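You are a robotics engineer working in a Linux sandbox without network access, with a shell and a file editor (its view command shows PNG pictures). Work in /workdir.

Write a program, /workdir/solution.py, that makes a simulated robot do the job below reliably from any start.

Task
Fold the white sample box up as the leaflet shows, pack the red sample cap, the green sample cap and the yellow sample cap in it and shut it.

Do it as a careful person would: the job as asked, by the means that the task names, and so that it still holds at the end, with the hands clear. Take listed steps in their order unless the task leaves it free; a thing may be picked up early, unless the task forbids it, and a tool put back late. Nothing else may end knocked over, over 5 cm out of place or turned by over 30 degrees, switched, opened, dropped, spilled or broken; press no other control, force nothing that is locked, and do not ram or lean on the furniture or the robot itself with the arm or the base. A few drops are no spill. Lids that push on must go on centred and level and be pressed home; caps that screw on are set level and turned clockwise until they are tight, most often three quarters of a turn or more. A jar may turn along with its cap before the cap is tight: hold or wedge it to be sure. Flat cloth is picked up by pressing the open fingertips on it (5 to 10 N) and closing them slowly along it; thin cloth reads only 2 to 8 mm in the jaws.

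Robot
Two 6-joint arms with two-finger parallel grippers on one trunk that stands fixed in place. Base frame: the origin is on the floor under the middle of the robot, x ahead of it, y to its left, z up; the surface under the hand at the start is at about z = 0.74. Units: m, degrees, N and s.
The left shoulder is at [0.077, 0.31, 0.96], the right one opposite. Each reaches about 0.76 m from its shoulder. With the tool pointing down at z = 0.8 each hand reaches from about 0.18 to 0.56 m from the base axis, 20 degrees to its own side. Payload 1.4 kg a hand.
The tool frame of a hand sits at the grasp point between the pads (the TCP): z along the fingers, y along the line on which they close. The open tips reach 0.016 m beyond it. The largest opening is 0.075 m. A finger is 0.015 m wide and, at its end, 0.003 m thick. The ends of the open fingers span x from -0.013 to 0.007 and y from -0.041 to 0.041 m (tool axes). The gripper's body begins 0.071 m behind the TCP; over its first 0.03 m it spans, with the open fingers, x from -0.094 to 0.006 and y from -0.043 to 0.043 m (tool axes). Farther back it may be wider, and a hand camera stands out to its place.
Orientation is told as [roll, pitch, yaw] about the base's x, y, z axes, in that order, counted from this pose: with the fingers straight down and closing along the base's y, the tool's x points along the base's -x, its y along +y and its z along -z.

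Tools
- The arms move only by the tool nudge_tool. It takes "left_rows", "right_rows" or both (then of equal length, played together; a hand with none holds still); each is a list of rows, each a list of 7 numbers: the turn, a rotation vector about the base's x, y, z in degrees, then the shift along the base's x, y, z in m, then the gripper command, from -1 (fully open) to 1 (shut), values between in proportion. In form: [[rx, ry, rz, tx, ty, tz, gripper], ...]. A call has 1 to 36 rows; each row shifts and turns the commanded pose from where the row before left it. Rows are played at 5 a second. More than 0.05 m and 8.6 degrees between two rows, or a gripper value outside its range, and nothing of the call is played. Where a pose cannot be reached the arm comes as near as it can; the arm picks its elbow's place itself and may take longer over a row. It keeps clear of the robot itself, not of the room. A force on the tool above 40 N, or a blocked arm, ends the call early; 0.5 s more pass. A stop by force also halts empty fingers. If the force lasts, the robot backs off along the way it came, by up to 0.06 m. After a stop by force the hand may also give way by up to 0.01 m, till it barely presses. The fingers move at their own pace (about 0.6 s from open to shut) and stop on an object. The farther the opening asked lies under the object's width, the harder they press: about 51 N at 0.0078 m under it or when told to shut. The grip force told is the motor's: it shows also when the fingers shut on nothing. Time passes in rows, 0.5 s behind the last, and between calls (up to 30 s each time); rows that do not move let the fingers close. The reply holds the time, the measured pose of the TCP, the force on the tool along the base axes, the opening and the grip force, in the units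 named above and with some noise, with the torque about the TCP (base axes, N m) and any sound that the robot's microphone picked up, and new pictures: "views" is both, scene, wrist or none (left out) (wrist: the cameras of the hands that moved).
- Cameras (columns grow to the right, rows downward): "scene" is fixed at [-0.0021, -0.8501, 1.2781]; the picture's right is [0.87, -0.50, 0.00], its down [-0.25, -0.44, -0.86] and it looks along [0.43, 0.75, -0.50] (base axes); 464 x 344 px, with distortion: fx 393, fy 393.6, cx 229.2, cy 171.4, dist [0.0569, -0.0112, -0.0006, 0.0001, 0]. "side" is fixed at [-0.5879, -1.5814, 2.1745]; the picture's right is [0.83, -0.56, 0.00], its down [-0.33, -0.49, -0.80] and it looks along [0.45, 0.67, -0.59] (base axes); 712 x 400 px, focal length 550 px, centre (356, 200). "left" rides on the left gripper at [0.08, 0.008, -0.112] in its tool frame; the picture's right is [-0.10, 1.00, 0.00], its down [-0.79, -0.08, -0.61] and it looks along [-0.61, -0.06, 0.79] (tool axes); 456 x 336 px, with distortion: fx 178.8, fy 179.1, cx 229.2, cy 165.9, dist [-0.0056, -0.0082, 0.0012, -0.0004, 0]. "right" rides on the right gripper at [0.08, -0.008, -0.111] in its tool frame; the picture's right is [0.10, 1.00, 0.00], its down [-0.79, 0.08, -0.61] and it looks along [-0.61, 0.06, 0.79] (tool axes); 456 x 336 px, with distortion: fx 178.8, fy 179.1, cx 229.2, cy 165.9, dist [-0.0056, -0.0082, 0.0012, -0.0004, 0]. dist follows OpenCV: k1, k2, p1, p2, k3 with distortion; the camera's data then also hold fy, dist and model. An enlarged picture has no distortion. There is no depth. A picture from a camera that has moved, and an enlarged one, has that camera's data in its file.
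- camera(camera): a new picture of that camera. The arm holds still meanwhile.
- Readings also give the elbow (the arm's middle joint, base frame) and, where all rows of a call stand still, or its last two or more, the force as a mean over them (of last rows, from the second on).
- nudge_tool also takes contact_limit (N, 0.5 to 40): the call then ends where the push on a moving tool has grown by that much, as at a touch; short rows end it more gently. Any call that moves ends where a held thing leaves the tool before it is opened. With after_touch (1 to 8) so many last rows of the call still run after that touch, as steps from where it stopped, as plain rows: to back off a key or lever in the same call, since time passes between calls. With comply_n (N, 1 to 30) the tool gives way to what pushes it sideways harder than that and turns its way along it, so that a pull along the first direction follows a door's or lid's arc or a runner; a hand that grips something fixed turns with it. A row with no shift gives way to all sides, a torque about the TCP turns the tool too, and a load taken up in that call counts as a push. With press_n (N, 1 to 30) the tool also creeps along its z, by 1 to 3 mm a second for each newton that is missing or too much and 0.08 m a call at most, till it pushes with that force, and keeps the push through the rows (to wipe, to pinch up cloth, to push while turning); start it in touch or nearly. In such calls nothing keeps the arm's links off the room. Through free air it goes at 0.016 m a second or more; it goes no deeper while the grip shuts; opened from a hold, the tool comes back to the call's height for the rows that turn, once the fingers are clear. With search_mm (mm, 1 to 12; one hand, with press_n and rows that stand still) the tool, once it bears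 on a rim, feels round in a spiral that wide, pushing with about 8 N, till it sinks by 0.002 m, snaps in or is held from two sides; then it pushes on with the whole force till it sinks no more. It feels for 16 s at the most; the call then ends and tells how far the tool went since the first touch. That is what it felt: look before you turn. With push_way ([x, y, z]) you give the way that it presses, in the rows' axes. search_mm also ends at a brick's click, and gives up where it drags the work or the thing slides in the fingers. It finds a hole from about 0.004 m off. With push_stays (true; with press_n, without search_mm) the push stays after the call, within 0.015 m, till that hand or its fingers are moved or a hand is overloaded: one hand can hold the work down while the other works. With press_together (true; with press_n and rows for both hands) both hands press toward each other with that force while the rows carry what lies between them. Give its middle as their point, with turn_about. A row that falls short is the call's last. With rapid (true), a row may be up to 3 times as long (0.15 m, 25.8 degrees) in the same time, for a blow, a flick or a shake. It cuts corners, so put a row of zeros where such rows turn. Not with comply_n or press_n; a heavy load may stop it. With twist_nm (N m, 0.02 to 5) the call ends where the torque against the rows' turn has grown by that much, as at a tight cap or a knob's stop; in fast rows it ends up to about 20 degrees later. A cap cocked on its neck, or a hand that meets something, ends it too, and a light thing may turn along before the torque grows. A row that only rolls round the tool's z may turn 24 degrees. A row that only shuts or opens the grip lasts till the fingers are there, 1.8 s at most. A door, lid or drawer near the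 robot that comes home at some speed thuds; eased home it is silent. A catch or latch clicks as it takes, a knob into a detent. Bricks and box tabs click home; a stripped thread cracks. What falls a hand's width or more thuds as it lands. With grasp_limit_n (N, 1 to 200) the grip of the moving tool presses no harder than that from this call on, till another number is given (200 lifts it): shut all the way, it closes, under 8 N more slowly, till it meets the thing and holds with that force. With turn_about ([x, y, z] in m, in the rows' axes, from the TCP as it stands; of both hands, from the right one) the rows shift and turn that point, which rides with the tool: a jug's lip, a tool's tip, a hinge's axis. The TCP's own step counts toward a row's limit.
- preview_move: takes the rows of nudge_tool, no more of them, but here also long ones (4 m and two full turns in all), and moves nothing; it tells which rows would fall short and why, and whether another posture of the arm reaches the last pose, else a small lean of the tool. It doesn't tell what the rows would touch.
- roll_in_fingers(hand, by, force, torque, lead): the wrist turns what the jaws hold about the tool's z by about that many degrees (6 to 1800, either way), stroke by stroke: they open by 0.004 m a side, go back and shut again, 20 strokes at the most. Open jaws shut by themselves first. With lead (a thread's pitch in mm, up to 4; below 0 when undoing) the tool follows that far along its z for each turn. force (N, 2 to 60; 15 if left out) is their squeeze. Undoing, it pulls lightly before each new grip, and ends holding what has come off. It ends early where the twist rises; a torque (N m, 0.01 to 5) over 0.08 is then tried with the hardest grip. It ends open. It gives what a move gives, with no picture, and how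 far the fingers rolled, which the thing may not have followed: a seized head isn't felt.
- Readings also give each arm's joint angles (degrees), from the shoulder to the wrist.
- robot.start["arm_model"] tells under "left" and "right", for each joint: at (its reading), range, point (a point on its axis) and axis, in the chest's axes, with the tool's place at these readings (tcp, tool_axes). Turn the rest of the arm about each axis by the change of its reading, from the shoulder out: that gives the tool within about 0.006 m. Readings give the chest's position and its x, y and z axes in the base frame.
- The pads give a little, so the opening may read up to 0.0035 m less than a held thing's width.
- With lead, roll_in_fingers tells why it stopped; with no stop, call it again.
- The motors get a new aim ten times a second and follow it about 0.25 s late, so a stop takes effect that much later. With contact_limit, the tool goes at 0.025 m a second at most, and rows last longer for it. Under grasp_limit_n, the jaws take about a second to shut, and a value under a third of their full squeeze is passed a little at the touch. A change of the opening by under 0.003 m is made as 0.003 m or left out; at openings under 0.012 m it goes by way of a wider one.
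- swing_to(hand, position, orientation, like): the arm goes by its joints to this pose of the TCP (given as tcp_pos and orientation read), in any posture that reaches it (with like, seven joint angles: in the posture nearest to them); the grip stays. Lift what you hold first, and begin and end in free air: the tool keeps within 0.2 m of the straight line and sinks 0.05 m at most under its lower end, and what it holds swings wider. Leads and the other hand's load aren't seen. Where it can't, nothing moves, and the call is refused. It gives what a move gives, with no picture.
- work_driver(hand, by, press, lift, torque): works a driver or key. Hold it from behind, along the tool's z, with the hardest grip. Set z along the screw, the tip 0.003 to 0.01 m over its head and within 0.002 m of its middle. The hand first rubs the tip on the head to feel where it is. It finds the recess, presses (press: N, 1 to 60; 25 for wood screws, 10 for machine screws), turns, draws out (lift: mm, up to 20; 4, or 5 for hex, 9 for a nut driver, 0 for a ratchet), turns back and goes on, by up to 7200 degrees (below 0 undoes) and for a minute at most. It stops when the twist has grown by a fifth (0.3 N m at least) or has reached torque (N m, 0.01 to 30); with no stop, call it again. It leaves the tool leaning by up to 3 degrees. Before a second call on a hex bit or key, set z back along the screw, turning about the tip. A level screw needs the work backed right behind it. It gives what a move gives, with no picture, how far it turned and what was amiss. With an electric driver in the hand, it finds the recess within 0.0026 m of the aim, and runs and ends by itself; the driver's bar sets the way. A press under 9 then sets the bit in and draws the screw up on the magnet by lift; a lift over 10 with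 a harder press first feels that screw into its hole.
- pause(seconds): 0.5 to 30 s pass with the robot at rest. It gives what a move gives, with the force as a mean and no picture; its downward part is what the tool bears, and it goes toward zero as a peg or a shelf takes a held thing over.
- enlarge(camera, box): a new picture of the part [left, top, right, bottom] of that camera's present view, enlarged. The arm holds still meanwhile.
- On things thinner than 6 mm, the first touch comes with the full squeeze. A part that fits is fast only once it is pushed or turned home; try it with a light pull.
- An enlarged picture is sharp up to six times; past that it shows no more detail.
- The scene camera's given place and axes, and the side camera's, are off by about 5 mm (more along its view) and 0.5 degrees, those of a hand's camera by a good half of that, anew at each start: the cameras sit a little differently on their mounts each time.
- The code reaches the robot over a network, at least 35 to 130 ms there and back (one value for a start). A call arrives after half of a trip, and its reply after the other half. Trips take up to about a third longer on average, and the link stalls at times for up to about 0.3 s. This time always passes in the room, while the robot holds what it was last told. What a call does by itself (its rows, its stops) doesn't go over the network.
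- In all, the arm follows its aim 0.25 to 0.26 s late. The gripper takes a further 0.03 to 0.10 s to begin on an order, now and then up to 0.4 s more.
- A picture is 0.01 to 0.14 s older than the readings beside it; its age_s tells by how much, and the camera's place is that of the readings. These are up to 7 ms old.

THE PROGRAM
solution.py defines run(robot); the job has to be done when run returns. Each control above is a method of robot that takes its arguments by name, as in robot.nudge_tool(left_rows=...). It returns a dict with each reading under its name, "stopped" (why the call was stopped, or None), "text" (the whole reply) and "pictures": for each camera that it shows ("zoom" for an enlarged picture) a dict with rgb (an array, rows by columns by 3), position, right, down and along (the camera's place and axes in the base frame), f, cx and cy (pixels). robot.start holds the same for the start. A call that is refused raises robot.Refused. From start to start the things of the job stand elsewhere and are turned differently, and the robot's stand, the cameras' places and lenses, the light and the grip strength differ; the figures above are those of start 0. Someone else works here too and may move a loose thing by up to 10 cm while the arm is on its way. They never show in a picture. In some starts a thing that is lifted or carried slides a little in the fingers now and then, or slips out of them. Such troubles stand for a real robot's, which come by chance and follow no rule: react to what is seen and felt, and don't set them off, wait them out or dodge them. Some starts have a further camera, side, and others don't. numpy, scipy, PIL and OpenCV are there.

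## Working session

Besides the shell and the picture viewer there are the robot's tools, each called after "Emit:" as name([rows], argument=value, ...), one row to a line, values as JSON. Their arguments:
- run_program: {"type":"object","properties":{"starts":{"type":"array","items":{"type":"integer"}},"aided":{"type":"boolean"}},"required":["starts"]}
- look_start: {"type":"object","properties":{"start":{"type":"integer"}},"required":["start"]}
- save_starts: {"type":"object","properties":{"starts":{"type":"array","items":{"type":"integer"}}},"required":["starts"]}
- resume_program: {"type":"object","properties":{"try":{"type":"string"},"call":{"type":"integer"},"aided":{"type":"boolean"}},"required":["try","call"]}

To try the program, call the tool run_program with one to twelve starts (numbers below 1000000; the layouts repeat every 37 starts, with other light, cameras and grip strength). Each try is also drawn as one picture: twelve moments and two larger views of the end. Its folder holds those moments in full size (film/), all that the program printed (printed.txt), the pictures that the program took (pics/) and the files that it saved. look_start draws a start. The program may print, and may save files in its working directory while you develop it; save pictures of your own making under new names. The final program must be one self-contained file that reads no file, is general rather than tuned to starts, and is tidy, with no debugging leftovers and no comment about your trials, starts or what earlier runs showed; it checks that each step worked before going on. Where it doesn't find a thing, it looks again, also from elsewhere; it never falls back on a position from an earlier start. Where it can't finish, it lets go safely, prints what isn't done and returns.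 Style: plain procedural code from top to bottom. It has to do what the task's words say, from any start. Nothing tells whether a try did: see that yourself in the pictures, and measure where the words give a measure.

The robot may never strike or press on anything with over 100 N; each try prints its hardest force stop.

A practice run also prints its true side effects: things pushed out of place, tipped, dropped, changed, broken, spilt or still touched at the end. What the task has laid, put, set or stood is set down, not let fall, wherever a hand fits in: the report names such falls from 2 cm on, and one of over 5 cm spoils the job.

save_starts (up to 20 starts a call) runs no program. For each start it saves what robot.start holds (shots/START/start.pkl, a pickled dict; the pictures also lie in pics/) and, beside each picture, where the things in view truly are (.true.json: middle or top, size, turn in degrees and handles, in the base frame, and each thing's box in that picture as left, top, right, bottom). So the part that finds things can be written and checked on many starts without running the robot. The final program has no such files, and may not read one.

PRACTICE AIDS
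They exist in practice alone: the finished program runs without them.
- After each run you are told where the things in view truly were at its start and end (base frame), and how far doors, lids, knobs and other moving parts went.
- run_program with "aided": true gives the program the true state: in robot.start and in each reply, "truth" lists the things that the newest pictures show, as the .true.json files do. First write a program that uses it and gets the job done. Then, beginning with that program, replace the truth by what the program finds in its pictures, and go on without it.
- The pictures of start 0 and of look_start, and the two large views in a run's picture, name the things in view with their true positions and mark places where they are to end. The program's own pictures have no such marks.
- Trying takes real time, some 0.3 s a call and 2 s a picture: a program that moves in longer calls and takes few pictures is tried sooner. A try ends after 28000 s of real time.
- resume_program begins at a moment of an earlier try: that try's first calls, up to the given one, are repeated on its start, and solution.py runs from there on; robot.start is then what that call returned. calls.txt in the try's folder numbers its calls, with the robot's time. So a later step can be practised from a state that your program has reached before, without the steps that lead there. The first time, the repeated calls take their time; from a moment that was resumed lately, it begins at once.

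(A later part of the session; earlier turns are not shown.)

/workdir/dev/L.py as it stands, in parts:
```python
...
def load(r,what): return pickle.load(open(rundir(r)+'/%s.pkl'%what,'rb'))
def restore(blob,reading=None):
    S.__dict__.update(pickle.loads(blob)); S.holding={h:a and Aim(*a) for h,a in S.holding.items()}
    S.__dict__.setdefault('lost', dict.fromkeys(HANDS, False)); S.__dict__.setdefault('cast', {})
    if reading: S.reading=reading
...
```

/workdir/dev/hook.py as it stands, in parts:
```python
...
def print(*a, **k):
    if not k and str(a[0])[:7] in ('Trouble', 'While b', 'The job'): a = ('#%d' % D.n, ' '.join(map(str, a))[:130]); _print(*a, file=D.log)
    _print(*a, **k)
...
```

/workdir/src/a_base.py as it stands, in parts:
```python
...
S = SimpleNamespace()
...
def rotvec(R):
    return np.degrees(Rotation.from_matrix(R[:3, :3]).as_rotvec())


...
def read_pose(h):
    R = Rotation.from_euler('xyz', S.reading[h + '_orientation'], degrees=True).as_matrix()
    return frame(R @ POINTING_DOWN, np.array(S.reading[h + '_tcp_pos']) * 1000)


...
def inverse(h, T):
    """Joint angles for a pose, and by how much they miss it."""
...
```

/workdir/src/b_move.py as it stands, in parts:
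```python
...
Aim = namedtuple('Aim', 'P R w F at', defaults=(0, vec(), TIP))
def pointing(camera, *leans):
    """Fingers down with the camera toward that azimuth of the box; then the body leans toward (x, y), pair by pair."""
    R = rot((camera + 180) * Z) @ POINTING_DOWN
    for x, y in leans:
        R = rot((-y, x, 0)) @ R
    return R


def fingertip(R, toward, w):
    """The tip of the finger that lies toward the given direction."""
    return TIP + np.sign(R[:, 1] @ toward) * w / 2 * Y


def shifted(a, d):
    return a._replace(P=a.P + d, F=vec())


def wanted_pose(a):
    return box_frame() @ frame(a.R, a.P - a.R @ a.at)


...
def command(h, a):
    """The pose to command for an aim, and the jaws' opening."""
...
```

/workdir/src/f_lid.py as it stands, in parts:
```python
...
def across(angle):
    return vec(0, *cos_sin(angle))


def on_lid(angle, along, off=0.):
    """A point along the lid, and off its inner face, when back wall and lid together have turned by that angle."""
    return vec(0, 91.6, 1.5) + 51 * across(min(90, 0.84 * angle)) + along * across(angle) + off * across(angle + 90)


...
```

Emit:
run_program(starts=[347,384,324,361,309,312,320,322], aided=true)

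```text
start 347: the program ran to its end; ended at 1501 s after 920 calls; force stops 0; side effects: none; picture: runs/161_start347/film.png
truly, at the start (base frame, m): white sample box middle [0.401, -0.303, 0.741], turned 148.0 degrees; red sample cap middle [0.294, 0.035, 0.753], turned 8.0 degrees; white sample box inside top [0.4, -0.304, 0.743], turned 148.0 degrees; green sample cap middle [0.428, 0.095, 0.753], turned -134.0 degrees; yellow sample cap middle [0.552, 0.027, 0.753], turned -62.0 degrees; white paste jar middle [0.285, 0.365, 0.759], turned -90.0 degrees; white sample box right side middle [0.305, -0.244, 0.741], turned to 0.0 degrees (shut 90.0, open 0.0); white sample box back wall middle [0.34, -0.402, 0.741], turned to -0.0 degrees (shut 90.0, open 0.0); white sample box right back ear middle [0.244, -0.343, 0.741], turned to 0.0 degrees (shut 90.0, open 0.0); white sample box front wall middle [0.462, -0.203, 0.741], turned to -0.0 degrees (shut 90.0, open 0.0); white sample box right front ear middle [0.367, -0.144, 0.741], turned to -0.0 degrees (shut 90.0, open 0.0); white sample box left side middle [0.497, -0.361, 0.741], turned to 0.0 degrees (shut 90.0, open 0.0); purple paste jar middle [0.285, 0.195, 0.759], turned -90.0 degrees; white sample box left back ear middle [0.435, -0.461, 0.741], turned to 0.0 degrees (shut 90.0, open 0.0); white sample box wall top middle [0.478, -0.178, 0.741], turned to -0.0 degrees (shut 90.0, open 0.0); white sample box lid middle [0.281, -0.498, 0.741], turned to 0.0 degrees (shut 90.0, open 0.0)
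truly, at the end (base frame, m): white sample box middle [0.411, -0.037, 0.741], turned 177.0 degrees; red sample cap middle [0.392, -0.083, 0.756], turned -2.0 degrees; white sample box inside top [0.411, -0.039, 0.743], turned 177.0 degrees; green sample cap middle [0.36, -0.017, 0.756], turned -99.0 degrees; yellow sample cap middle [0.425, -0.014, 0.756], turned 34.0 degrees; white sample box lid flap middle [0.402, -0.214, 0.952], turned to 60.4 degrees (shut 90.0, open 0.0); white sample box right front ear middle [0.359, 0.054, 0.767], turned to 89.6 degrees (shut 90.0, open 0.0); white sample box wall top middle [0.416, 0.051, 0.793], turned to 85.1 degrees (shut 90.0, open 0.0); purple paste jar middle [0.285, 0.195, 0.759], turned -90.0 degrees; white sample box right lid wing middle [0.324, -0.177, 0.864], turned to 96.0 degrees (shut 90.0, open 0.0); white sample box right side middle [0.325, -0.033, 0.767], turned to 90.3 degrees (shut 90.0, open 0.0); white sample box front wall middle [0.416, 0.055, 0.767], turned to 89.5 degrees (shut 90.0, open 0.0); white sample box inner wall middle [0.415, 0.048, 0.768], turned to 94.1 degrees (shut 90.0, open 0.0); white sample box lid middle [0.403, -0.198, 0.854], turned to 32.1 degrees (shut 90.0, open 0.0); white sample box left front ear middle [0.473, 0.048, 0.767], turned to 89.6 degrees (shut 90.0, open 0.0); white sample box right back ear middle [0.349, -0.121, 0.767], turned to 93.0 degrees (shut 90.0, open 0.0)
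truly, parts that move: white sample box right side turns from 90 (shut) to 0 (open) degrees: 0 at the start, 0 to 161.1 on the way, 90.3 at the end; white sample box back wall turns from 90 (shut) to 0 (open) degrees: -0 at the start, -2.1 to 90.6 on the way, 38 at the end; white sample box right back ear turns from 90 (shut) to 0 (open) degrees: 0 at the start, -78.9 to 172 on the way, 93 at the end; white sample box front wall turns from 90 (shut) to 0 (open) degrees: -0 at the start, -0.6 to 90.7 on the way, 89.5 at the end; white sample box right front ear turns from 90 (shut) to 0 (open) degrees: -0 at the start, -78.9 to 172 on the way, 89.6 at the end; white sample box left side turns from 90 (shut) to 0 (open) degrees: 0 at the start, 0 to 160.8 on the way, 90.3 at the end; white sample box left back ear turns from 90 (shut) to 0 (open) degrees: 0 at the start, -77.8 to 160.9 on the way, 86.8 at the end; white sample box wall top turns from 90 (shut) to 0 (open) degrees: -0 at the start, -0 to 97.9 on the way, 85.1 at the end
1@15 x3
17@489 x2
#612 Trouble before a wing is up: stopped in row 7 (right hand): the arm was blocked (hand on something outside); the commanded pose is
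22@572 x2
#748 Trouble before the lid is shut: the left hand is held up
#799 Trouble before the lid is shut: the left hand is held up
#849 Trouble before the lid is shut: the left hand is held up
#900 Trouble before the lid is shut: the left hand is held up
27@695 x4
#916 The job is not finished: could not see to it that the lid is shut
calls 920 clock 1500.7

start 384: the program ran to its end; ended at 1267 s after 813 calls; force stops 0; side effects: none; picture: runs/161_start384/film.png
truly, at the start (base frame, m): white sample box middle [0.401, -0.303, 0.741], turned 148.0 degrees; red sample cap middle [0.294, 0.035, 0.753], turned 8.0 degrees; white sample box inside top [0.4, -0.304, 0.743], turned 148.0 degrees; green sample cap middle [0.428, 0.095, 0.753], turned -134.0 degrees; yellow sample cap middle [0.552, 0.027, 0.753], turned -62.0 degrees; white sample box right side middle [0.305, -0.244, 0.741], turned to 0.0 degrees (shut 90.0, open 0.0); white sample box right back ear middle [0.244, -0.343, 0.741], turned to 0.0 degrees (shut 90.0, open 0.0); white paste jar middle [0.285, 0.365, 0.759], turned -90.0 degrees; white sample box right front ear middle [0.367, -0.144, 0.741], turned to -0.0 degrees (shut 90.0, open 0.0); white sample box back wall middle [0.34, -0.402, 0.741], turned to -0.0 degrees (shut 90.0, open 0.0); white sample box front wall middle [0.462, -0.203, 0.741], turned to -0.0 degrees (shut 90.0, open 0.0); white sample box wall top middle [0.478, -0.178, 0.741], turned to -0.0 degrees (shut 90.0, open 0.0); white sample box inner wall middle [0.492, -0.154, 0.741], turned to -0.0 degrees (shut 90.0, open 0.0); white sample box left side middle [0.497, -0.361, 0.741], turned to 0.0 degrees (shut 90.0, open 0.0); purple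 paste jar middle [0.285, 0.195, 0.759], turned -90.0 degrees; white sample box right lid wing middle [0.192, -0.447, 0.741], turned to 0.0 degrees (shut 90.0, open 0.0)
truly, at the end (base frame, m): white sample box middle [0.415, -0.043, 0.741], turned -179.0 degrees; red sample cap middle [0.415, -0.085, 0.756], turned 4.0 degrees; white sample box inside top [0.415, -0.045, 0.743], turned -179.0 degrees; green sample cap middle [0.379, -0.022, 0.756], turned -46.0 degrees; yellow sample cap middle [0.452, -0.018, 0.756], turned 20.0 degrees; white sample box wall top middle [0.413, 0.045, 0.793], turned to 81.7 degrees (shut 90.0, open 0.0); white sample box right front ear middle [0.356, 0.044, 0.767], turned to 89.6 degrees (shut 90.0, open 0.0); white sample box right lid wing middle [0.333, -0.049, 0.772], turned to 90.9 degrees (shut 90.0, open 0.0); white sample box right side middle [0.328, -0.045, 0.767], turned to 90.4 degrees (shut 90.0, open 0.0); white sample box lid flap middle [0.413, 0.037, 0.77], turned to 86.8 degrees (shut 90.0, open 0.0); white sample box lid middle [0.415, -0.05, 0.792], turned to 92.9 degrees (shut 90.0, open 0.0); white sample box inner wall middle [0.413, 0.042, 0.768], turned to 97.4 degrees (shut 90.0, open 0.0); white sample box front wall middle [0.413, 0.049, 0.767], turned to 89.5 degrees (shut 90.0, open 0.0); white sample box left front ear middle [0.47, 0.046, 0.767], turned to 89.6 degrees (shut 90.0, open 0.0); white sample box left lid wing middle [0.495, -0.045, 0.772], turned to 94.5 degrees (shut 90.0, open 0.0); white sample box left side middle [0.501, -0.041, 0.767], turned to 89.3 degrees (shut 90.0, open 0.0)
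truly, parts that move: white sample box right side turns from 90 (shut) to 0 (open) degrees: 0 at the start, 0 to 160.5 on the way, 90.4 at the end; white sample box right back ear turns from 90 (shut) to 0 (open) degrees: 0 at the start, -76.6 to 172 on the way, 90 at the end; white sample box right front ear turns from 90 (shut) to 0 (open) degrees: -0 at the start, -76.6 to 172 on the way, 89.6 at the end; white sample box back wall turns from 90 (shut) to 0 (open) degrees: -0 at the start, -2 to 90.6 on the way, 87.6 at the end; white sample box front wall turns from 90 (shut) to 0 (open) degrees: -0 at the start, -0.8 to 90.7 on the way, 89.5 at the end; white sample box wall top turns from 90 (shut) to 0 (open) degrees: -0 at the start, -0 to 97.8 on the way, 81.7 at the end; white sample box inner wall turns from 90 (shut) to 0 (open) degrees: -0 at the start, -0.5 to 110.5 on the way, 97.4 at the end; white sample box left side turns from 90 (shut) to 0 (open) degrees: 0 at the start, 0 to 157.8 on the way, 89.3 at the end
1@15 x3
17@506 x2
#610 Trouble before a wing is up: the left hand is held up
21@548 x2
The box is folded, packed and shut.
calls 813 clock 1266.7

start 324: the program ran to its end; ended at 1124 s after 729 calls; force stops 0; side effects: none; picture: runs/161_start324/film.png
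truly, at the start (base frame, m): white sample box middle [0.467, -0.303, 0.741], turned -174.0 degrees; red sample cap middle [0.346, 0.013, 0.753], turned -53.0 degrees; white sample box inside top [0.467, -0.304, 0.743], turned -174.0 degrees; green sample cap middle [0.433, 0.003, 0.753], turned 96.0 degrees; yellow sample cap middle [0.419, 0.108, 0.753], turned -60.0 degrees; white sample box right side middle [0.355, -0.314, 0.741], turned to 0.0 degrees (shut 90.0, open 0.0); white paste jar middle [0.335, 0.365, 0.759], turned -90.0 degrees; white sample box right front ear middle [0.344, -0.197, 0.741], turned to -0.0 degrees (shut 90.0, open 0.0); white sample box front wall middle [0.455, -0.186, 0.741], turned to -0.0 degrees (shut 90.0, open 0.0); white sample box wall top middle [0.452, -0.157, 0.741], turned to -0.0 degrees (shut 90.0, open 0.0); white sample box right back ear middle [0.367, -0.43, 0.741], turned to 0.0 degrees (shut 90.0, open 0.0); white sample box inner wall middle [0.45, -0.129, 0.741], turned to 0.0 degrees (shut 90.0, open 0.0); white sample box back wall middle [0.478, -0.419, 0.741], turned to -0.0 degrees (shut 90.0, open 0.0); white sample box left side middle [0.578, -0.291, 0.741], turned to 0.0 degrees (shut 90.0, open 0.0); purple paste jar middle [0.335, 0.195, 0.759], turned -90.0 degrees; white sample box left front ear middle [0.567, -0.175, 0.741], turned to -0.0 degrees (shut 90.0, open 0.0)
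truly, at the end (base frame, m): white sample box middle [0.393, -0.041, 0.741], turned -180.0 degrees; red sample cap middle [0.393, -0.083, 0.756], turned -175.0 degrees; white sample box inside top [0.393, -0.043, 0.743], turned -180.0 degrees; green sample cap middle [0.356, -0.021, 0.756], turned 100.0 degrees; yellow sample cap middle [0.431, -0.021, 0.756], turned 112.0 degrees; white sample box wall top middle [0.393, 0.047, 0.793], turned to 82.4 degrees (shut 90.0, open 0.0); white sample box right front ear middle [0.336, 0.047, 0.767], turned to 89.6 degrees (shut 90.0, open 0.0); white sample box right side middle [0.307, -0.042, 0.767], turned to 90.1 degrees (shut 90.0, open 0.0); white sample box right lid wing middle [0.313, -0.046, 0.769], turned to 95.2 degrees (shut 90.0, open 0.0); white sample box inner wall middle [0.393, 0.043, 0.768], turned to 96.8 degrees (shut 90.0, open 0.0); white sample box lid middle [0.393, -0.048, 0.789], turned to 94.5 degrees (shut 90.0, open 0.0); white sample box front wall middle [0.393, 0.051, 0.767], turned to 89.5 degrees (shut 90.0, open 0.0); white sample box lid flap middle [0.393, 0.039, 0.765], turned to 85.3 degrees (shut 90.0, open 0.0); white sample box left front ear middle [0.45, 0.047, 0.767], turned to 89.6 degrees (shut 90.0, open 0.0); white sample box right back ear middle [0.336, -0.13, 0.767], turned to 89.6 degrees (shut 90.0, open 0.0); purple paste jar middle [0.335, 0.195, 0.759], turned -90.0 degrees
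truly, parts that move: white sample box right side turns from 90 (shut) to 0 (open) degrees: 0 at the start, 0 to 161 on the way, 90.1 at the end; white sample box right front ear turns from 90 (shut) to 0 (open) degrees: -0 at the start, -78.4 to 172 on the way, 89.6 at the end; white sample box front wall turns from 90 (shut) to 0 (open) degrees: -0 at the start, -0.9 to 90.6 on the way, 89.5 at the end; white sample box wall top turns from 90 (shut) to 0 (open) degrees: -0 at the start, -0 to 97.1 on the way, 82.4 at the end; white sample box right back ear turns from 90 (shut) to 0 (open) degrees: 0 at the start, -78.3 to 172 on the way, 89.6 at the end; white sample box inner wall turns from 90 (shut) to 0 (open) degrees: 0 at the start, -0.1 to 110.4 on the way, 96.8 at the end; white sample box back wall turns from 90 (shut) to 0 (open) degrees: -0 at the start, -2 to 90.6 on the way, 87.7 at the end; white sample box left side turns from 90 (shut) to 0 (open) degrees: 0 at the start, 0 to 161.1 on the way, 90.1 at the end
1@15 x3
17@498 x2
The box is folded, packed and shut.
calls 729 clock 1124.3

start 361: the program ran to its end; ended at 1150 s after 742 calls; force stops 0; side effects: none; picture: runs/161_start361/film.png
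truly, at the start (base frame, m): white sample box middle [0.467, -0.303, 0.741], turned -174.0 degrees; red sample cap middle [0.346, 0.013, 0.753], turned -53.0 degrees; white sample box inside top [0.467, -0.304, 0.743], turned -174.0 degrees; green sample cap middle [0.433, 0.003, 0.753], turned 96.0 degrees; yellow sample cap middle [0.419, 0.108, 0.753], turned -60.0 degrees; white sample box right front ear middle [0.344, -0.197, 0.741], turned to -0.0 degrees (shut 90.0, open 0.0); white paste jar middle [0.335, 0.365, 0.759], turned -90.0 degrees; white sample box right side middle [0.355, -0.314, 0.741], turned to 0.0 degrees (shut 90.0, open 0.0); white sample box front wall middle [0.455, -0.186, 0.741], turned to -0.0 degrees (shut 90.0, open 0.0); white sample box wall top middle [0.452, -0.157, 0.741], turned to -0.0 degrees (shut 90.0, open 0.0); white sample box inner wall middle [0.45, -0.129, 0.741], turned to 0.0 degrees (shut 90.0, open 0.0); white sample box right back ear middle [0.367, -0.43, 0.741], turned to 0.0 degrees (shut 90.0, open 0.0); purple paste jar middle [0.335, 0.195, 0.759], turned -90.0 degrees; white sample box back wall middle [0.478, -0.419, 0.741], turned to -0.0 degrees (shut 90.0, open 0.0); white sample box left front ear middle [0.567, -0.175, 0.741], turned to -0.0 degrees (shut 90.0, open 0.0); white sample box left side middle [0.578, -0.291, 0.741], turned to 0.0 degrees (shut 90.0, open 0.0)
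truly, at the end (base frame, m): white sample box middle [0.393, -0.042, 0.741], turned -179.0 degrees; red sample cap middle [0.392, -0.083, 0.756], turned 145.0 degrees; white sample box inside top [0.393, -0.044, 0.743], turned -179.0 degrees; green sample cap middle [0.354, -0.022, 0.756], turned 110.0 degrees; white sample box wall top middle [0.391, 0.046, 0.793], turned to 82.1 degrees (shut 90.0, open 0.0); white sample box right front ear middle [0.334, 0.045, 0.767], turned to 89.6 degrees (shut 90.0, open 0.0); white sample box right lid wing middle [0.313, -0.048, 0.769], turned to 97.4 degrees (shut 90.0, open 0.0); white sample box right side middle [0.306, -0.044, 0.767], turned to 90.4 degrees (shut 90.0, open 0.0); white sample box lid middle [0.393, -0.049, 0.789], turned to 94.4 degrees (shut 90.0, open 0.0); white sample box inner wall middle [0.391, 0.043, 0.768], turned to 97.0 degrees (shut 90.0, open 0.0); white sample box front wall middle [0.391, 0.05, 0.767], turned to 89.5 degrees (shut 90.0, open 0.0); white sample box lid flap middle [0.391, 0.038, 0.765], turned to 85.4 degrees (shut 90.0, open 0.0); white sample box left front ear middle [0.448, 0.047, 0.767], turned to 89.6 degrees (shut 90.0, open 0.0); white sample box right back ear middle [0.337, -0.131, 0.767], turned to 90.7 degrees (shut 90.0, open 0.0); white sample box left lid wing middle [0.473, -0.045, 0.769], turned to 94.4 degrees (shut 90.0, open 0.0); white sample box back wall middle [0.395, -0.135, 0.767], turned to 87.8 degrees (shut 90.0, open 0.0)
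truly, parts that move: white sample box right front ear turns from 90 (shut) to 0 (open) degrees: -0 at the start, -77.6 to 172 on the way, 89.6 at the end; white sample box right side turns from 90 (shut) to 0 (open) degrees: 0 at the start, 0 to 160.8 on the way, 90.4 at the end; white sample box front wall turns from 90 (shut) to 0 (open) degrees: -0 at the start, -0.9 to 90.7 on the way, 89.5 at the end; white sample box wall top turns from 90 (shut) to 0 (open) degrees: -0 at the start, -0 to 97.2 on the way, 82.1 at the end; white sample box inner wall turns from 90 (shut) to 0 (open) degrees: 0 at the start, -0.4 to 109.5 on the way, 97 at the end; white sample box right back ear turns from 90 (shut) to 0 (open) degrees: 0 at the start, -77.5 to 172 on the way, 90.7 at the end; white sample box back wall turns from 90 (shut) to 0 (open) degrees: -0 at the start, -2.1 to 90.6 on the way, 87.8 at the end; white sample box left front ear turns from 90 (shut) to 0 (open) degrees: -0 at the start, -77 to 171.4 on the way, 89.6 at the end
1@15 x3
10@349 x2
17@505 x2
The box is folded, packed and shut.
calls 742 clock 1150.5

start 309: the program ran to its end; ended at 1183 s after 759 calls; force stops 0; side effects: none; picture: runs/161_start309/film.png
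truly, at the start (base frame, m): white sample box middle [0.402, -0.093, 0.741], turned 143.0 degrees; red sample cap middle [0.258, 0.242, 0.753], turned -114.0 degrees; white sample box inside top [0.401, -0.095, 0.743], turned 143.0 degrees; green sample cap middle [0.485, 0.19, 0.753], turned 106.0 degrees; yellow sample cap middle [0.389, 0.146, 0.753], turned -97.0 degrees; white sample box right side middle [0.312, -0.026, 0.741], turned to 0.0 degrees (shut 90.0, open 0.0); white sample box right back ear middle [0.243, -0.12, 0.741], turned to 0.0 degrees (shut 90.0, open 0.0); white sample box right front ear middle [0.383, 0.068, 0.741], turned to -0.0 degrees (shut 90.0, open 0.0); white sample box back wall middle [0.332, -0.187, 0.741], turned to -0.0 degrees (shut 90.0, open 0.0); purple paste jar middle [0.235, 0.345, 0.759], turned -90.0 degrees; white sample box right lid wing middle [0.181, -0.219, 0.741], turned to 0.0 degrees (shut 90.0, open 0.0); white sample box front wall middle [0.473, 0.0, 0.741], turned to -0.0 degrees (shut 90.0, open 0.0); white sample box lid middle [0.265, -0.277, 0.741], turned to 0.0 degrees (shut 90.0, open 0.0); white sample box inner wall middle [0.507, 0.046, 0.741], turned to 0.0 degrees (shut 90.0, open 0.0); white sample box wall top middle [0.49, 0.024, 0.741], turned to -0.0 degrees (shut 90.0, open 0.0); white sample box left side middle [0.492, -0.161, 0.741], turned to 0.0 degrees (shut 90.0, open 0.0)
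truly, at the end (base frame, m): white sample box middle [0.424, 0.029, 0.741], turned 177.0 degrees; red sample cap middle [0.419, -0.017, 0.756], turned -116.0 degrees; yellow sample cap middle [0.387, 0.052, 0.756], turned -118.0 degrees; white sample box wall top middle [0.429, 0.117, 0.793], turned to 82.3 degrees (shut 90.0, open 0.0); white sample box right front ear middle [0.372, 0.12, 0.767], turned to 89.6 degrees (shut 90.0, open 0.0); white sample box right lid wing middle [0.344, 0.029, 0.772], turned to 94.7 degrees (shut 90.0, open 0.0); white sample box right side middle [0.338, 0.033, 0.767], turned to 90.1 degrees (shut 90.0, open 0.0); white sample box lid middle [0.424, 0.022, 0.792], turned to 92.9 degrees (shut 90.0, open 0.0); white sample box lid flap middle [0.428, 0.109, 0.77], turned to 86.9 degrees (shut 90.0, open 0.0); white sample box inner wall middle [0.429, 0.113, 0.768], turned to 96.8 degrees (shut 90.0, open 0.0); white sample box front wall middle [0.429, 0.12, 0.767], turned to 89.5 degrees (shut 90.0, open 0.0); white sample box left front ear middle [0.486, 0.114, 0.767], turned to 89.6 degrees (shut 90.0, open 0.0); white sample box left lid wing middle [0.503, 0.021, 0.772], turned to 98.5 degrees (shut 90.0, open 0.0); white sample box back wall middle [0.419, -0.064, 0.767], turned to 87.6 degrees (shut 90.0, open 0.0); white sample box left side middle [0.511, 0.024, 0.767], turned to 90.1 degrees (shut 90.0, open 0.0); white sample box left back ear middle [0.477, -0.063, 0.767], turned to 89.5 degrees (shut 90.0, open 0.0)
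truly, parts that move: white sample box right side turns from 90 (shut) to 0 (open) degrees: 0 at the start, 0 to 161.1 on the way, 90.1 at the end; white sample box right back ear turns from 90 (shut) to 0 (open) degrees: 0 at the start, -78.7 to 172 on the way, 90.7 at the end; white sample box right front ear turns from 90 (shut) to 0 (open) degrees: -0 at the start, -78.7 to 172 on the way, 89.6 at the end; white sample box back wall turns from 90 (shut) to 0 (open) degrees: -0 at the start, -2.2 to 90.6 on the way, 87.6 at the end; white sample box right lid wing turns from 90 (shut) to 0 (open) degrees: 0 at the start, 0 to 172 on the way, 94.7 at the end; white sample box front wall turns from 90 (shut) to 0 (open) degrees: -0 at the start, -0.8 to 90.7 on the way, 89.5 at the end; white sample box lid turns from 90 (shut) to 0 (open) degrees: 0 at the start, -1.1 to 92.9 on the way, 92.9 at the end; white sample box inner wall turns from 90 (shut) to 0 (open) degrees: 0 at the start, -0.2 to 110.6 on the way, 96.8 at the end
#581 Trouble before a wing is up: stopped in row 7 (right hand): the arm was blocked (hand on something outside); the commanded pose is
22@555 x3
The box is folded, packed and shut.
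calls 759 clock 1183.0

start 312: the program ran to its end; ended at 1201 s after 765 calls; force stops 1, the hardest at 40 N; side effects: none; picture: runs/161_start312/film.png
truly, at the start (base frame, m): white sample box middle [0.478, -0.183, 0.741], turned 148.0 degrees; red sample cap middle [0.429, 0.175, 0.753], turned 64.0 degrees; white sample box inside top [0.477, -0.184, 0.743], turned 148.0 degrees; green sample cap middle [0.59, 0.108, 0.753], turned 26.0 degrees; yellow sample cap middle [0.749, 0.17, 0.753], turned -100.0 degrees; white paste jar middle [0.385, 0.465, 0.759], turned -90.0 degrees; white sample box right side middle [0.383, -0.123, 0.741], turned to 0.0 degrees (shut 90.0, open 0.0); white sample box right back ear middle [0.321, -0.222, 0.741], turned to 0.0 degrees (shut 90.0, open 0.0); white sample box right front ear middle [0.446, -0.024, 0.741], turned to -0.0 degrees (shut 90.0, open 0.0); white sample box back wall middle [0.415, -0.282, 0.741], turned to -0.0 degrees (shut 90.0, open 0.0); purple paste jar middle [0.385, 0.295, 0.759], turned -90.0 degrees; white sample box right lid wing middle [0.268, -0.325, 0.741], turned to 0.0 degrees (shut 90.0, open 0.0); white sample box front wall middle [0.541, -0.084, 0.741], turned to -0.0 degrees (shut 90.0, open 0.0); white sample box wall top middle [0.556, -0.059, 0.741], turned to -0.0 degrees (shut 90.0, open 0.0); white sample box inner wall middle [0.571, -0.035, 0.741], turned to -0.0 degrees (shut 90.0, open 0.0); white sample box lid middle [0.356, -0.377, 0.741], turned to -0.0 degrees (shut 90.0, open 0.0)
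truly, at the end (base frame, m): white sample box middle [0.398, 0.035, 0.741], turned 177.0 degrees; white sample box inside top [0.397, 0.034, 0.743], turned 177.0 degrees; green sample cap middle [0.354, 0.064, 0.756], turned 43.0 degrees; yellow sample cap middle [0.423, 0.06, 0.756], turned -6.0 degrees; white sample box wall top middle [0.402, 0.124, 0.793], turned to 81.6 degrees (shut 90.0, open 0.0); white sample box right front ear middle [0.345, 0.126, 0.767], turned to 89.6 degrees (shut 90.0, open 0.0); white sample box inner wall middle [0.402, 0.12, 0.768], turned to 97.5 degrees (shut 90.0, open 0.0); white sample box right lid wing middle [0.319, 0.035, 0.77], turned to 99.1 degrees (shut 90.0, open 0.0); white sample box right side middle [0.311, 0.04, 0.767], turned to 90.3 degrees (shut 90.0, open 0.0); white sample box front wall middle [0.402, 0.127, 0.767], turned to 89.5 degrees (shut 90.0, open 0.0); white sample box lid flap middle [0.401, 0.115, 0.766], turned to 85.8 degrees (shut 90.0, open 0.0); white sample box lid middle [0.397, 0.028, 0.79], turned to 94.0 degrees (shut 90.0, open 0.0); white sample box left front ear middle [0.459, 0.121, 0.767], turned to 89.6 degrees (shut 90.0, open 0.0); white sample box right back ear middle [0.335, -0.05, 0.767], turned to 89.5 degrees (shut 90.0, open 0.0); white sample box left lid wing middle [0.477, 0.027, 0.77], turned to 96.1 degrees (shut 90.0, open 0.0); white sample box left side middle [0.484, 0.031, 0.767], turned to 89.7 degrees (shut 90.0, open 0.0)
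truly, parts that move: white sample box right side turns from 90 (shut) to 0 (open) degrees: 0 at the start, -2.4 to 161.1 on the way, 90.3 at the end; white sample box right back ear turns from 90 (shut) to 0 (open) degrees: 0 at the start, -78.8 to 172 on the way, 89.5 at the end; white sample box right front ear turns from 90 (shut) to 0 (open) degrees: -0 at the start, -78.9 to 172 on the way, 89.6 at the end; white sample box back wall turns from 90 (shut) to 0 (open) degrees: -0 at the start, -2 to 90.5 on the way, 87.7 at the end; white sample box right lid wing turns from 90 (shut) to 0 (open) degrees: 0 at the start, -1.1 to 172 on the way, 99.1 at the end; white sample box front wall turns from 90 (shut) to 0 (open) degrees: -0 at the start, -0.3 to 90.7 on the way, 89.5 at the end; white sample box wall top turns from 90 (shut) to 0 (open) degrees: -0 at the start, -0.1 to 97.5 on the way, 81.6 at the end; white sample box inner wall turns from 90 (shut) to 0 (open) degrees: -0 at the start, -0.3 to 110.2 on the way, 97.5 at the end
17@442 x2
#507 Trouble before a wing is up: stopped in row 2 (right hand): the force on the tool passed its limit at 40 N (the readings are from 
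21@485 x2
22@553 x2
27@656 x3
The box is folded, packed and shut.
calls 765 clock 1200.9

start 320: the program ran to its end; ended at 1152 s after 730 calls; force stops 0; side effects: none; picture: runs/161_start320/film.png
truly, at the start (base frame, m): white sample box middle [0.524, -0.148, 0.741], turned 176.0 degrees; red sample cap middle [0.371, 0.122, 0.753], turned -44.0 degrees; white sample box inside top [0.524, -0.15, 0.743], turned 176.0 degrees; green sample cap middle [0.516, 0.146, 0.753], turned -12.0 degrees; yellow sample cap middle [0.677, 0.097, 0.753], turned 18.0 degrees; white paste jar middle [0.335, 0.515, 0.759], turned -90.0 degrees; white sample box right side middle [0.412, -0.141, 0.741], turned to 0.0 degrees (shut 90.0, open 0.0); white sample box right back ear middle [0.404, -0.257, 0.741], turned to 0.0 degrees (shut 90.0, open 0.0); white sample box right front ear middle [0.42, -0.024, 0.741], turned to -0.0 degrees (shut 90.0, open 0.0); purple paste jar middle [0.335, 0.345, 0.759], turned -90.0 degrees; white sample box back wall middle [0.516, -0.265, 0.741], turned to -0.0 degrees (shut 90.0, open 0.0); white sample box right lid wing middle [0.407, -0.374, 0.741], turned to 0.0 degrees (shut 90.0, open 0.0); white sample box front wall middle [0.532, -0.031, 0.741], turned to -0.0 degrees (shut 90.0, open 0.0); teal box middle [0.52, 0.43, 0.767], turned -90.0 degrees; white sample box wall top middle [0.534, -0.002, 0.741], turned to -0.0 degrees (shut 90.0, open 0.0); white sample box lid middle [0.509, -0.377, 0.741], turned to 0.0 degrees (shut 90.0, open 0.0)
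truly, at the end (base frame, m): white sample box middle [0.386, 0.038, 0.741], turned 179.0 degrees; red sample cap middle [0.382, -0.005, 0.756], turned -114.0 degrees; white sample box inside top [0.386, 0.036, 0.743], turned 179.0 degrees; green sample cap middle [0.349, 0.059, 0.756], turned -21.0 degrees; yellow sample cap middle [0.42, 0.055, 0.756], turned 46.0 degrees; white sample box wall top middle [0.388, 0.126, 0.793], turned to 82.7 degrees (shut 90.0, open 0.0); white sample box right front ear middle [0.331, 0.128, 0.767], turned to 89.6 degrees (shut 90.0, open 0.0); white sample box right lid wing middle [0.306, 0.036, 0.771], turned to 95.6 degrees (shut 90.0, open 0.0); white sample box right side middle [0.299, 0.04, 0.767], turned to 90.3 degrees (shut 90.0, open 0.0); white sample box lid middle [0.386, 0.031, 0.791], turned to 93.1 degrees (shut 90.0, open 0.0); white sample box lid flap middle [0.388, 0.118, 0.769], turned to 86.7 degrees (shut 90.0, open 0.0); white sample box inner wall middle [0.388, 0.123, 0.768], turned to 96.4 degrees (shut 90.0, open 0.0); white sample box front wall middle [0.388, 0.13, 0.767], turned to 89.5 degrees (shut 90.0, open 0.0); white sample box left front ear middle [0.445, 0.125, 0.767], turned to 89.6 degrees (shut 90.0, open 0.0); white sample box right back ear middle [0.326, -0.048, 0.767], turned to 91.1 degrees (shut 90.0, open 0.0); white sample box left lid wing middle [0.465, 0.032, 0.771], turned to 96.7 degrees (shut 90.0, open 0.0)
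truly, parts that move: white sample box right side turns from 90 (shut) to 0 (open) degrees: 0 at the start, 0 to 161.2 on the way, 90.3 at the end; white sample box right back ear turns from 90 (shut) to 0 (open) degrees: 0 at the start, -78.9 to 172 on the way, 91.1 at the end; white sample box right front ear turns from 90 (shut) to 0 (open) degrees: -0 at the start, -78.9 to 172 on the way, 89.6 at the end; white sample box back wall turns from 90 (shut) to 0 (open) degrees: -0 at the start, -2.1 to 90.6 on the way, 87.7 at the end; white sample box right lid wing turns from 90 (shut) to 0 (open) degrees: 0 at the start, 0 to 172 on the way, 95.6 at the end; white sample box front wall turns from 90 (shut) to 0 (open) degrees: -0 at the start, -0.8 to 90.7 on the way, 89.5 at the end; white sample box wall top turns from 90 (shut) to 0 (open) degrees: -0 at the start, -0.1 to 97.7 on the way, 82.7 at the end; white sample box lid turns from 90 (shut) to 0 (open) degrees: 0 at the start, -1.2 to 93.1 on the way, 93.1 at the end
1@15 x2
10@315 x2
17@471 x2
22@554 x2
The box is folded, packed and shut.
calls 730 clock 1152.4

start 322: the program ran to its end; ended at 1007 s after 662 calls; force stops 0; side effects: none; picture: runs/161_start322/film.png
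truly, at the start (base frame, m): white sample box middle [0.449, -0.278, 0.741], turned -159.0 degrees; red sample cap middle [0.521, 0.199, 0.753], turned -162.0 degrees; white sample box inside top [0.45, -0.28, 0.743], turned -159.0 degrees; green sample cap middle [0.481, 0.02, 0.753], turned -83.0 degrees; yellow sample cap middle [0.613, 0.172, 0.753], turned 26.0 degrees; white paste jar middle [0.335, 0.465, 0.759], turned -90.0 degrees; white sample box right front ear middle [0.302, -0.209, 0.741], turned to -0.0 degrees (shut 90.0, open 0.0); white sample box front wall middle [0.406, -0.169, 0.741], turned to -0.0 degrees (shut 90.0, open 0.0); white sample box wall top middle [0.396, -0.142, 0.741], turned to -0.0 degrees (shut 90.0, open 0.0); white sample box right side middle [0.345, -0.319, 0.741], turned to 0.0 degrees (shut 90.0, open 0.0); white sample box inner wall middle [0.386, -0.115, 0.741], turned to 0.0 degrees (shut 90.0, open 0.0); purple paste jar middle [0.335, 0.295, 0.759], turned -90.0 degrees; teal box middle [0.52, 0.38, 0.767], turned -90.0 degrees; white sample box left front ear middle [0.511, -0.128, 0.741], turned to -0.0 degrees (shut 90.0, open 0.0); white sample box left side middle [0.554, -0.237, 0.741], turned to 0.0 degrees (shut 90.0, open 0.0); white sample box right back ear middle [0.388, -0.428, 0.741], turned to 0.0 degrees (shut 90.0, open 0.0)
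truly, at the end (base frame, m): white sample box middle [0.407, 0.027, 0.741], turned 176.0 degrees; red sample cap middle [0.402, -0.018, 0.756], turned 88.0 degrees; white sample box inside top [0.407, 0.025, 0.743], turned 176.0 degrees; green sample cap middle [0.372, 0.049, 0.756], turned -92.0 degrees; yellow sample cap middle [0.441, 0.045, 0.756], turned 46.0 degrees; white sample box wall top middle [0.413, 0.115, 0.793], turned to 82.7 degrees (shut 90.0, open 0.0); white sample box right front ear middle [0.356, 0.119, 0.767], turned to 89.6 degrees (shut 90.0, open 0.0); white sample box right lid wing middle [0.327, 0.028, 0.772], turned to 95.5 degrees (shut 90.0, open 0.0); white sample box lid flap middle [0.412, 0.107, 0.77], turned to 86.8 degrees (shut 90.0, open 0.0); white sample box right side middle [0.321, 0.032, 0.767], turned to 90.1 degrees (shut 90.0, open 0.0); white sample box lid middle [0.406, 0.02, 0.792], turned to 92.9 degrees (shut 90.0, open 0.0); white sample box inner wall middle [0.412, 0.111, 0.768], turned to 96.5 degrees (shut 90.0, open 0.0); white sample box front wall middle [0.413, 0.118, 0.767], turned to 89.5 degrees (shut 90.0, open 0.0); white sample box left front ear middle [0.47, 0.111, 0.767], turned to 89.6 degrees (shut 90.0, open 0.0); white sample box right back ear middle [0.343, -0.057, 0.767], turned to 90.2 degrees (shut 90.0, open 0.0); white sample box left lid wing middle [0.488, 0.018, 0.772], turned to 91.4 degrees (shut 90.0, open 0.0)
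truly, parts that move: white sample box right front ear turns from 90 (shut) to 0 (open) degrees: -0 at the start, -78.6 to 172 on the way, 89.6 at the end; white sample box front wall turns from 90 (shut) to 0 (open) degrees: -0 at the start, -0.4 to 90.7 on the way, 89.5 at the end; white sample box wall top turns from 90 (shut) to 0 (open) degrees: -0 at the start, -0.1 to 97.4 on the way, 82.7 at the end; white sample box right side turns from 90 (shut) to 0 (open) degrees: 0 at the start, 0 to 161.1 on the way, 90.1 at the end; white sample box inner wall turns from 90 (shut) to 0 (open) degrees: 0 at the start, -0.2 to 109.3 on the way, 96.5 at the end; white sample box left front ear turns from 90 (shut) to 0 (open) degrees: -0 at the start, -77.5 to 171.4 on the way, 89.6 at the end; white sample box left side turns from 90 (shut) to 0 (open) degrees: 0 at the start, 0 to 160.8 on the way, 89.9 at the end; white sample box right back ear turns from 90 (shut) to 0 (open) degrees: 0 at the start, -78.6 to 172 on the way, 90.2 at the end
22@490 x2
The box is folded, packed and shut.
calls 662 clock 1006.9
```

```bash
cd /workdir; cp /tmp/solution_159.py solution.py; awk '/==== step 27/{f=1} f' runs/161_start347/log.txt | sed -E 's/rs=.* (bw|lf)=/\1=/; s/shut_lid\///' | cut -c1-170 | head -120 | grep -v "lag r" | tail -75
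```

```text
#721 SEE r lift_lid/look/glance ok 369/0.80 box 403,-57,181 (418,-55,181) lf=62 rlw=97 llw=101
#721 CAPS red [403. -97.][418. -97.] green [365. -29.][379. -34.] yellow [441. -36.][454. -35.]
  #722 lift_lid/settle r [ -0. 343.  55.] w36 F[-1.  1.  0.]
  #723 lift_lid r [ -1. 329.  21.] w36 F[ 0. -1.  1.]
  #724 lift_lid r [  1. 324.  21.] w3 F[ 1. -1.  1.]
  #725 lift_lid r [  1. 221. 200.] w3 F[-0.  1.  0.]
  #726 lift_lid r [ -2. 304. 105.] w3 F[0. 0. 0.]
  #727 lift_lid r [ -2. 304. 104.] w40 F[ 0. -1. -1.]
  #728 lift_lid r [  2. 308. 147.] w40 F[ 0. -1. -1.]
#730 SEE r lift_lid/inspect/look/glance ok 309/0.86 box 404,-58,181 (418,-56,181) lf=61(58) rlw=96 llw=100
#730 CAPS red [404. -99.][418. -98.] green [365. -34.][379. -35.] yellow [440. -37.][454. -36.]
  #731 swing_lid/travel r [ -1. 360.  71.] w0 F[ 0. -0.  0.]
  #732 swing_lid/settle r [  1. 337.   7.] w0 F[-1. -0. -1.]
  #733 swing_lid/settle r [ -0. 336.   6.] w0 F[ 1. -1. -0.]
  #734 swing_lid r [ -0. 296.   4.] w0 F[-0.  1.  0.]
  #735 swing_lid/trace r [ -1. 270.  55.] w0 F[-2.  2. -1.]
  #736 swing_lid/trace r [ -1. 226. 118.] w0 F[-1.  1. -1.]
  #737 swing_lid/trace r [ -0. 180. 155.] w10 F[-0.  1. -1.]
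  #738 swing_lid/trace r [ -2. 132. 143.] w30 F[-0.  1.  0.]
  #739 swing_lid/trace r [ -2.  99. 118.] w47 F[-1.  1.  1.]
  #740 swing_lid/trace r [  0. 102.  84.] w54 F[0. 3. 2.]
  #741 swing_lid/trace r [ 0. 95. 76.] w54 F[0. 3. 2.]
  #742 swing_lid/trace r [ 0. 85. 68.] w54 F[-1.  3.  3.]
  #743 swing_lid/trace r [ 1. 80. 62.] w54 F[-1.  3.  2.]
  #744 swing_lid r [-0. 82. 59.] w54 F[-0. -0.  2.]
  #745 leave_tray l [  -3. -143.   70.] w0 F[ 0.  0. -1.]
  #746 tuck/travel l [  -3. -198.  208.] w75 F[ 0. -1. -0.]
  #747 tuck l [-26.  -7. 205.] w75 F[ 1. -2. -0.]
  #748 tuck/settle l [-27.  -6. 166.] w75 F[-0. -0.  0.]
     lag l [ 27.1 -24.3  -2.4] aim [  0.   7. 164.]
#748 Trouble before the lid is shut: the left hand is held up
  #749 recover/back_off l [-42.   6. 159.] w75 F[ 1. -1. -1.]
  #750 recover/back_off l [-33.  -2. 243.] w75 F[-2. -0.  0.]
  #751 recover/back_off r [ 0. 81. 62.] w54 F[-1.  0.  2.]
  #752 recover/back_off r [  2.  81. 256.] w54 F[-0. -1.  0.]
  #753 recover/overlook/travel l [ 122. -389.  203.] w75 F[-0. -0. -1.]
  #756 recover/overlook/travel r [136.  58. 206.] w75 F[-0.  0. -1.]
  #759 recover/overlook/travel r [137. 321. 208.] w75 F[ 0. -1.  0.]
  #762 recover/overlook/travel l [ 129. -152.  204.] w75 F[-0. -0.  0.]
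#755 SEE l recover/find_box ok 182/0.94 box 398,-21,180 (414,-17,181) lf=61 rlw=96 llw=100
#758 SEE r recover/find_box ok 379/0.88 box 400,-20,181 (414,-17,181) lf=61 rlw=96 llw=100
#761 SEE r recover/find_box ok 198/0.80 box 400,-18,181 (414,-17,181) lf=61 rlw=96 llw=100
#764 SEE l recover/find_box ok 366/0.85 box 399,-19,181 (414,-17,181) lf=61 rlw=97 llw=100
#764 CAPS red [400. -60.][415. -59.] green [362.   4.][375.   5.] yellow [435.   5.][451.   3.]
  #765 go_to/carry/travel l [ -3. -85.  89.] w36 F[-0.  1. -0.]
#767 SEE l go_to/carry/look/glance ok 176/0.93 box 400,-18,180 (414,-17,181) lf=61 rlw=97 llw=100
#767 CAPS red [402. -63.][415. -59.] green [362.   2.][375.   5.]
  #768 go_to/carry/settle l [ -4. -84.  70.] w36 F[-0. -0.  0.]
     lag l [ 3.6 -4.2 -0.2] aim [  0. -88.  70.]
  #769 go_to/carry/settle l [ -1. -89.  68.] w36 F[-0. -0. -0.]
     lag l [1.  0.9 1.8] aim [  0. -88.  70.]
  #770 go_to/carry l [ -1. -89.  32.] w36 F[ 0. -1.  0.]
  #771 go_to/carry l [  0. -91.  30.] w9 F[ 0. -0.  0.]
  #772 go_to/carry l [  1. -97.  29.] w9 F[ 2. -0.  1.]
  #773 go_to/carry/settle l [ -0. -95.  30.] w9 F[ 1. -1.  0.]
     lag l [ 0.3  6.8 -0.1] aim [  0. -88.  30.]
  #774 go_to/carry/settle l [  0. -89.  30.] w9 F[-1. -1. -0.]
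     lag l [-0.4  0.4 -0. ] aim [  0. -88.  30.]
  #775 go_to/carry l [ -0. -86.  29.] w36 F[ 0.  1. -0.]
  #776 go_to/carry l [  0. -85.  95.] w36 F[-1.  1.  0.]
#778 SEE l go_to/carry/look/glance ok 173/0.87 box 402,-59,180 (418,-56,181) lf=61 rlw=97 llw=101
#778 CAPS red [ 404. -105.][419. -99.] green [364. -39.][379. -35.]
  #779 steady_tray/travel l [ -2. -61. 108.] w0 F[0. 0. 0.]
#781 SEE l steady_tray/look/glance ok 165/0.95 box 403,-58,180 (418,-56,181) lf=61 rlw=97 llw=101
#781 CAPS red [ 403. -103.][419. -99.] green [363. -38.][379. -35.] yellow [439. -39.][455. -37.]
  #782 steady_tray/settle l [ -1. -61.  66.] w0 F[ 1. -0.  0.]
     lag l [ 4.1 -2.4  1.5] aim [  0. -85.  65.]
  #783 steady_tray/settle l [  4. -64.  64.] w0 F[ 0.  0. -0.]
     lag l [-1.3  0.5  4. ] aim [  0. -85.  65.]
  #784 steady_tray l [  5. -66.  55.] w0 F[ 0. -0.  2.]
  #785 steady_tray l [  7. -66.  53.] w0 F[0. 0. 8.]
  #786 swing_lid/travel r [ -0. 362.  73.] w0 F[-1. -0.  0.]
  #787 swing_lid/settle r [  3. 186.  47.] w0 F[-0.  1. -0.]
  #788 swing_lid/settle r [ -1. 185.  48.] w0 F[-1.  1. -0.]
  #789 swing_lid/trace r [ -2. 132.  51.] w0 F[-1. -0. -0.]
```

```bash
cd /workdir; cat > /tmp/a.py <<'E'
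exec(open('/workdir/dev/L.py').read())
for run,ns in (('161.347',(746,747,748)),):
  rows=load(run,'rows'); ck=load(run,'ck'); restore(ck[27]['S'])
  for n,name,st,kw,r,est,ang,sent in rows:
    if n in ns:
        S.reading=r; S.estimate=est; T=read_pose('left'); print(n,st,r['left_joint angles'],T[:3,3].round(0),'sent before',sent['left'][0][:3,3].round(0), inverse('left',T)[0].round(0), len(kw['left_rows']),np.sum(kw['left_rows'],0).round(3))
  def aim(angle, along, tilt, w=75, forward=0., down=0.):
        R = pointing(0, (8, 0), (0, min(180 - angle - tilt, 8)))
        return Aim(on_lid(angle, along, -2), R, w, forward * across(angle + 180) - down * Z, fingertip(R, Y, w))
  S.bias['left']=np.zeros(6)
  for a in (shifted(aim(128,140,20),35*Z),aim(128,140,20),aim(157,132,20),aim(170,106,22)):
    T=wanted_pose(a); C=command('left',a)[0]; print(T[:3,3].round(0),inverse('left',T),C[:3,3].round(0),inverse('left',C), rotvec(C@inv(T)).round(1))
  print(S.estimate[4:28].round(1))
E
python3 /tmp/a.py
```

```text
746 shut_lid/tuck/travel [26.2, 29.7, 0.0, 69.1, 74.0, 99.8, 27.1] [417. 134. 967.] sent before [417.  99. 833.] [ 26.  30.  69.  74. 100.  27.] 23 [ 52.076 -37.639 -72.709  -0.003   0.037   0.134 -23.   ]
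747 shut_lid/tuck [43.3, 55.9, 0.0, 24.2, 80.7, 99.9, 44.1] [438. -58. 969.] sent before [414. 136. 968.] [ 43.  56.  24.  81. 100.  44.] 9 [-6.905 -4.766 -0.344 -0.002 -0.172 -0.005 -9.   ]
748 shut_lid/tuck/settle [43.3, 60.1, 0.0, 24.9, 79.5, 99.9, 44.3] [439. -60. 930.] sent before [412. -36. 963.] [ 43.  60.  25.  79. 100.  44.] 4 [ 2.908  2.735  0.045  0.001 -0.001 -0.034 -4.   ]
[401. -30. 964.] (array([ 44.36388417,  64.29867421,   9.0805513 ,  88.        , 101.29263539,  44.35339543]), np.float64(66.05548447027574)) [412. -36. 963.] (array([43.43021684, 53.21051554, 29.82457003, 85.12722035, 99.62579546, 44.36600044]), np.float64(0.035160027176073805)) [-9.3 -7.3  0.7]
[401. -30. 929.] (array([ 44.36532052,  67.9131477 ,   9.72905639,  88.        , 101.2937898 ,  44.37039701]), np.float64(45.86763640484797)) [412. -38. 929.] (array([43.55905615, 58.92912844, 26.77324359, 86.47036046, 99.87782813, 44.50084025]), np.float64(0.0022992888436559195)) [-6.4 -4.6  0.8]
[401.   8. 867.] (array([39.82352376, 47.29624865, 62.65654047, 65.84792954, 97.45110124, 39.92610338]), np.float64(0.00015247443285370518)) [414.  -0. 869.] (array([39.11367441, 47.0787128 , 62.63049257, 62.49069411, 96.38356377, 40.29755058]), np.float64(0.00016889357076462448)) [-3.2 -2.1  1. ]
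[401.  -6. 824.] (array([36.8082668 , 42.42690472, 82.61239085, 41.27508735, 85.4647107 , 38.78068665]), np.float64(0.025390769107320053)) [414. -13. 828.] (array([36.12720779, 42.25323124, 82.60931563, 37.82834264, 84.36237567, 39.29209234]), np.float64(0.037619857144329465)) [-3.1 -2.2  0.9]
[ 0.6  0.6 -0.1  3.9  0.7 -0.5 -0.3  0.2 -0.1 -0.3 -0.2 -0.1 -0.3 -1.2 -0.7  0.1 -0.7 -0.   0.6  0.2 -0.1 -0.  -0.1  0. ]
```

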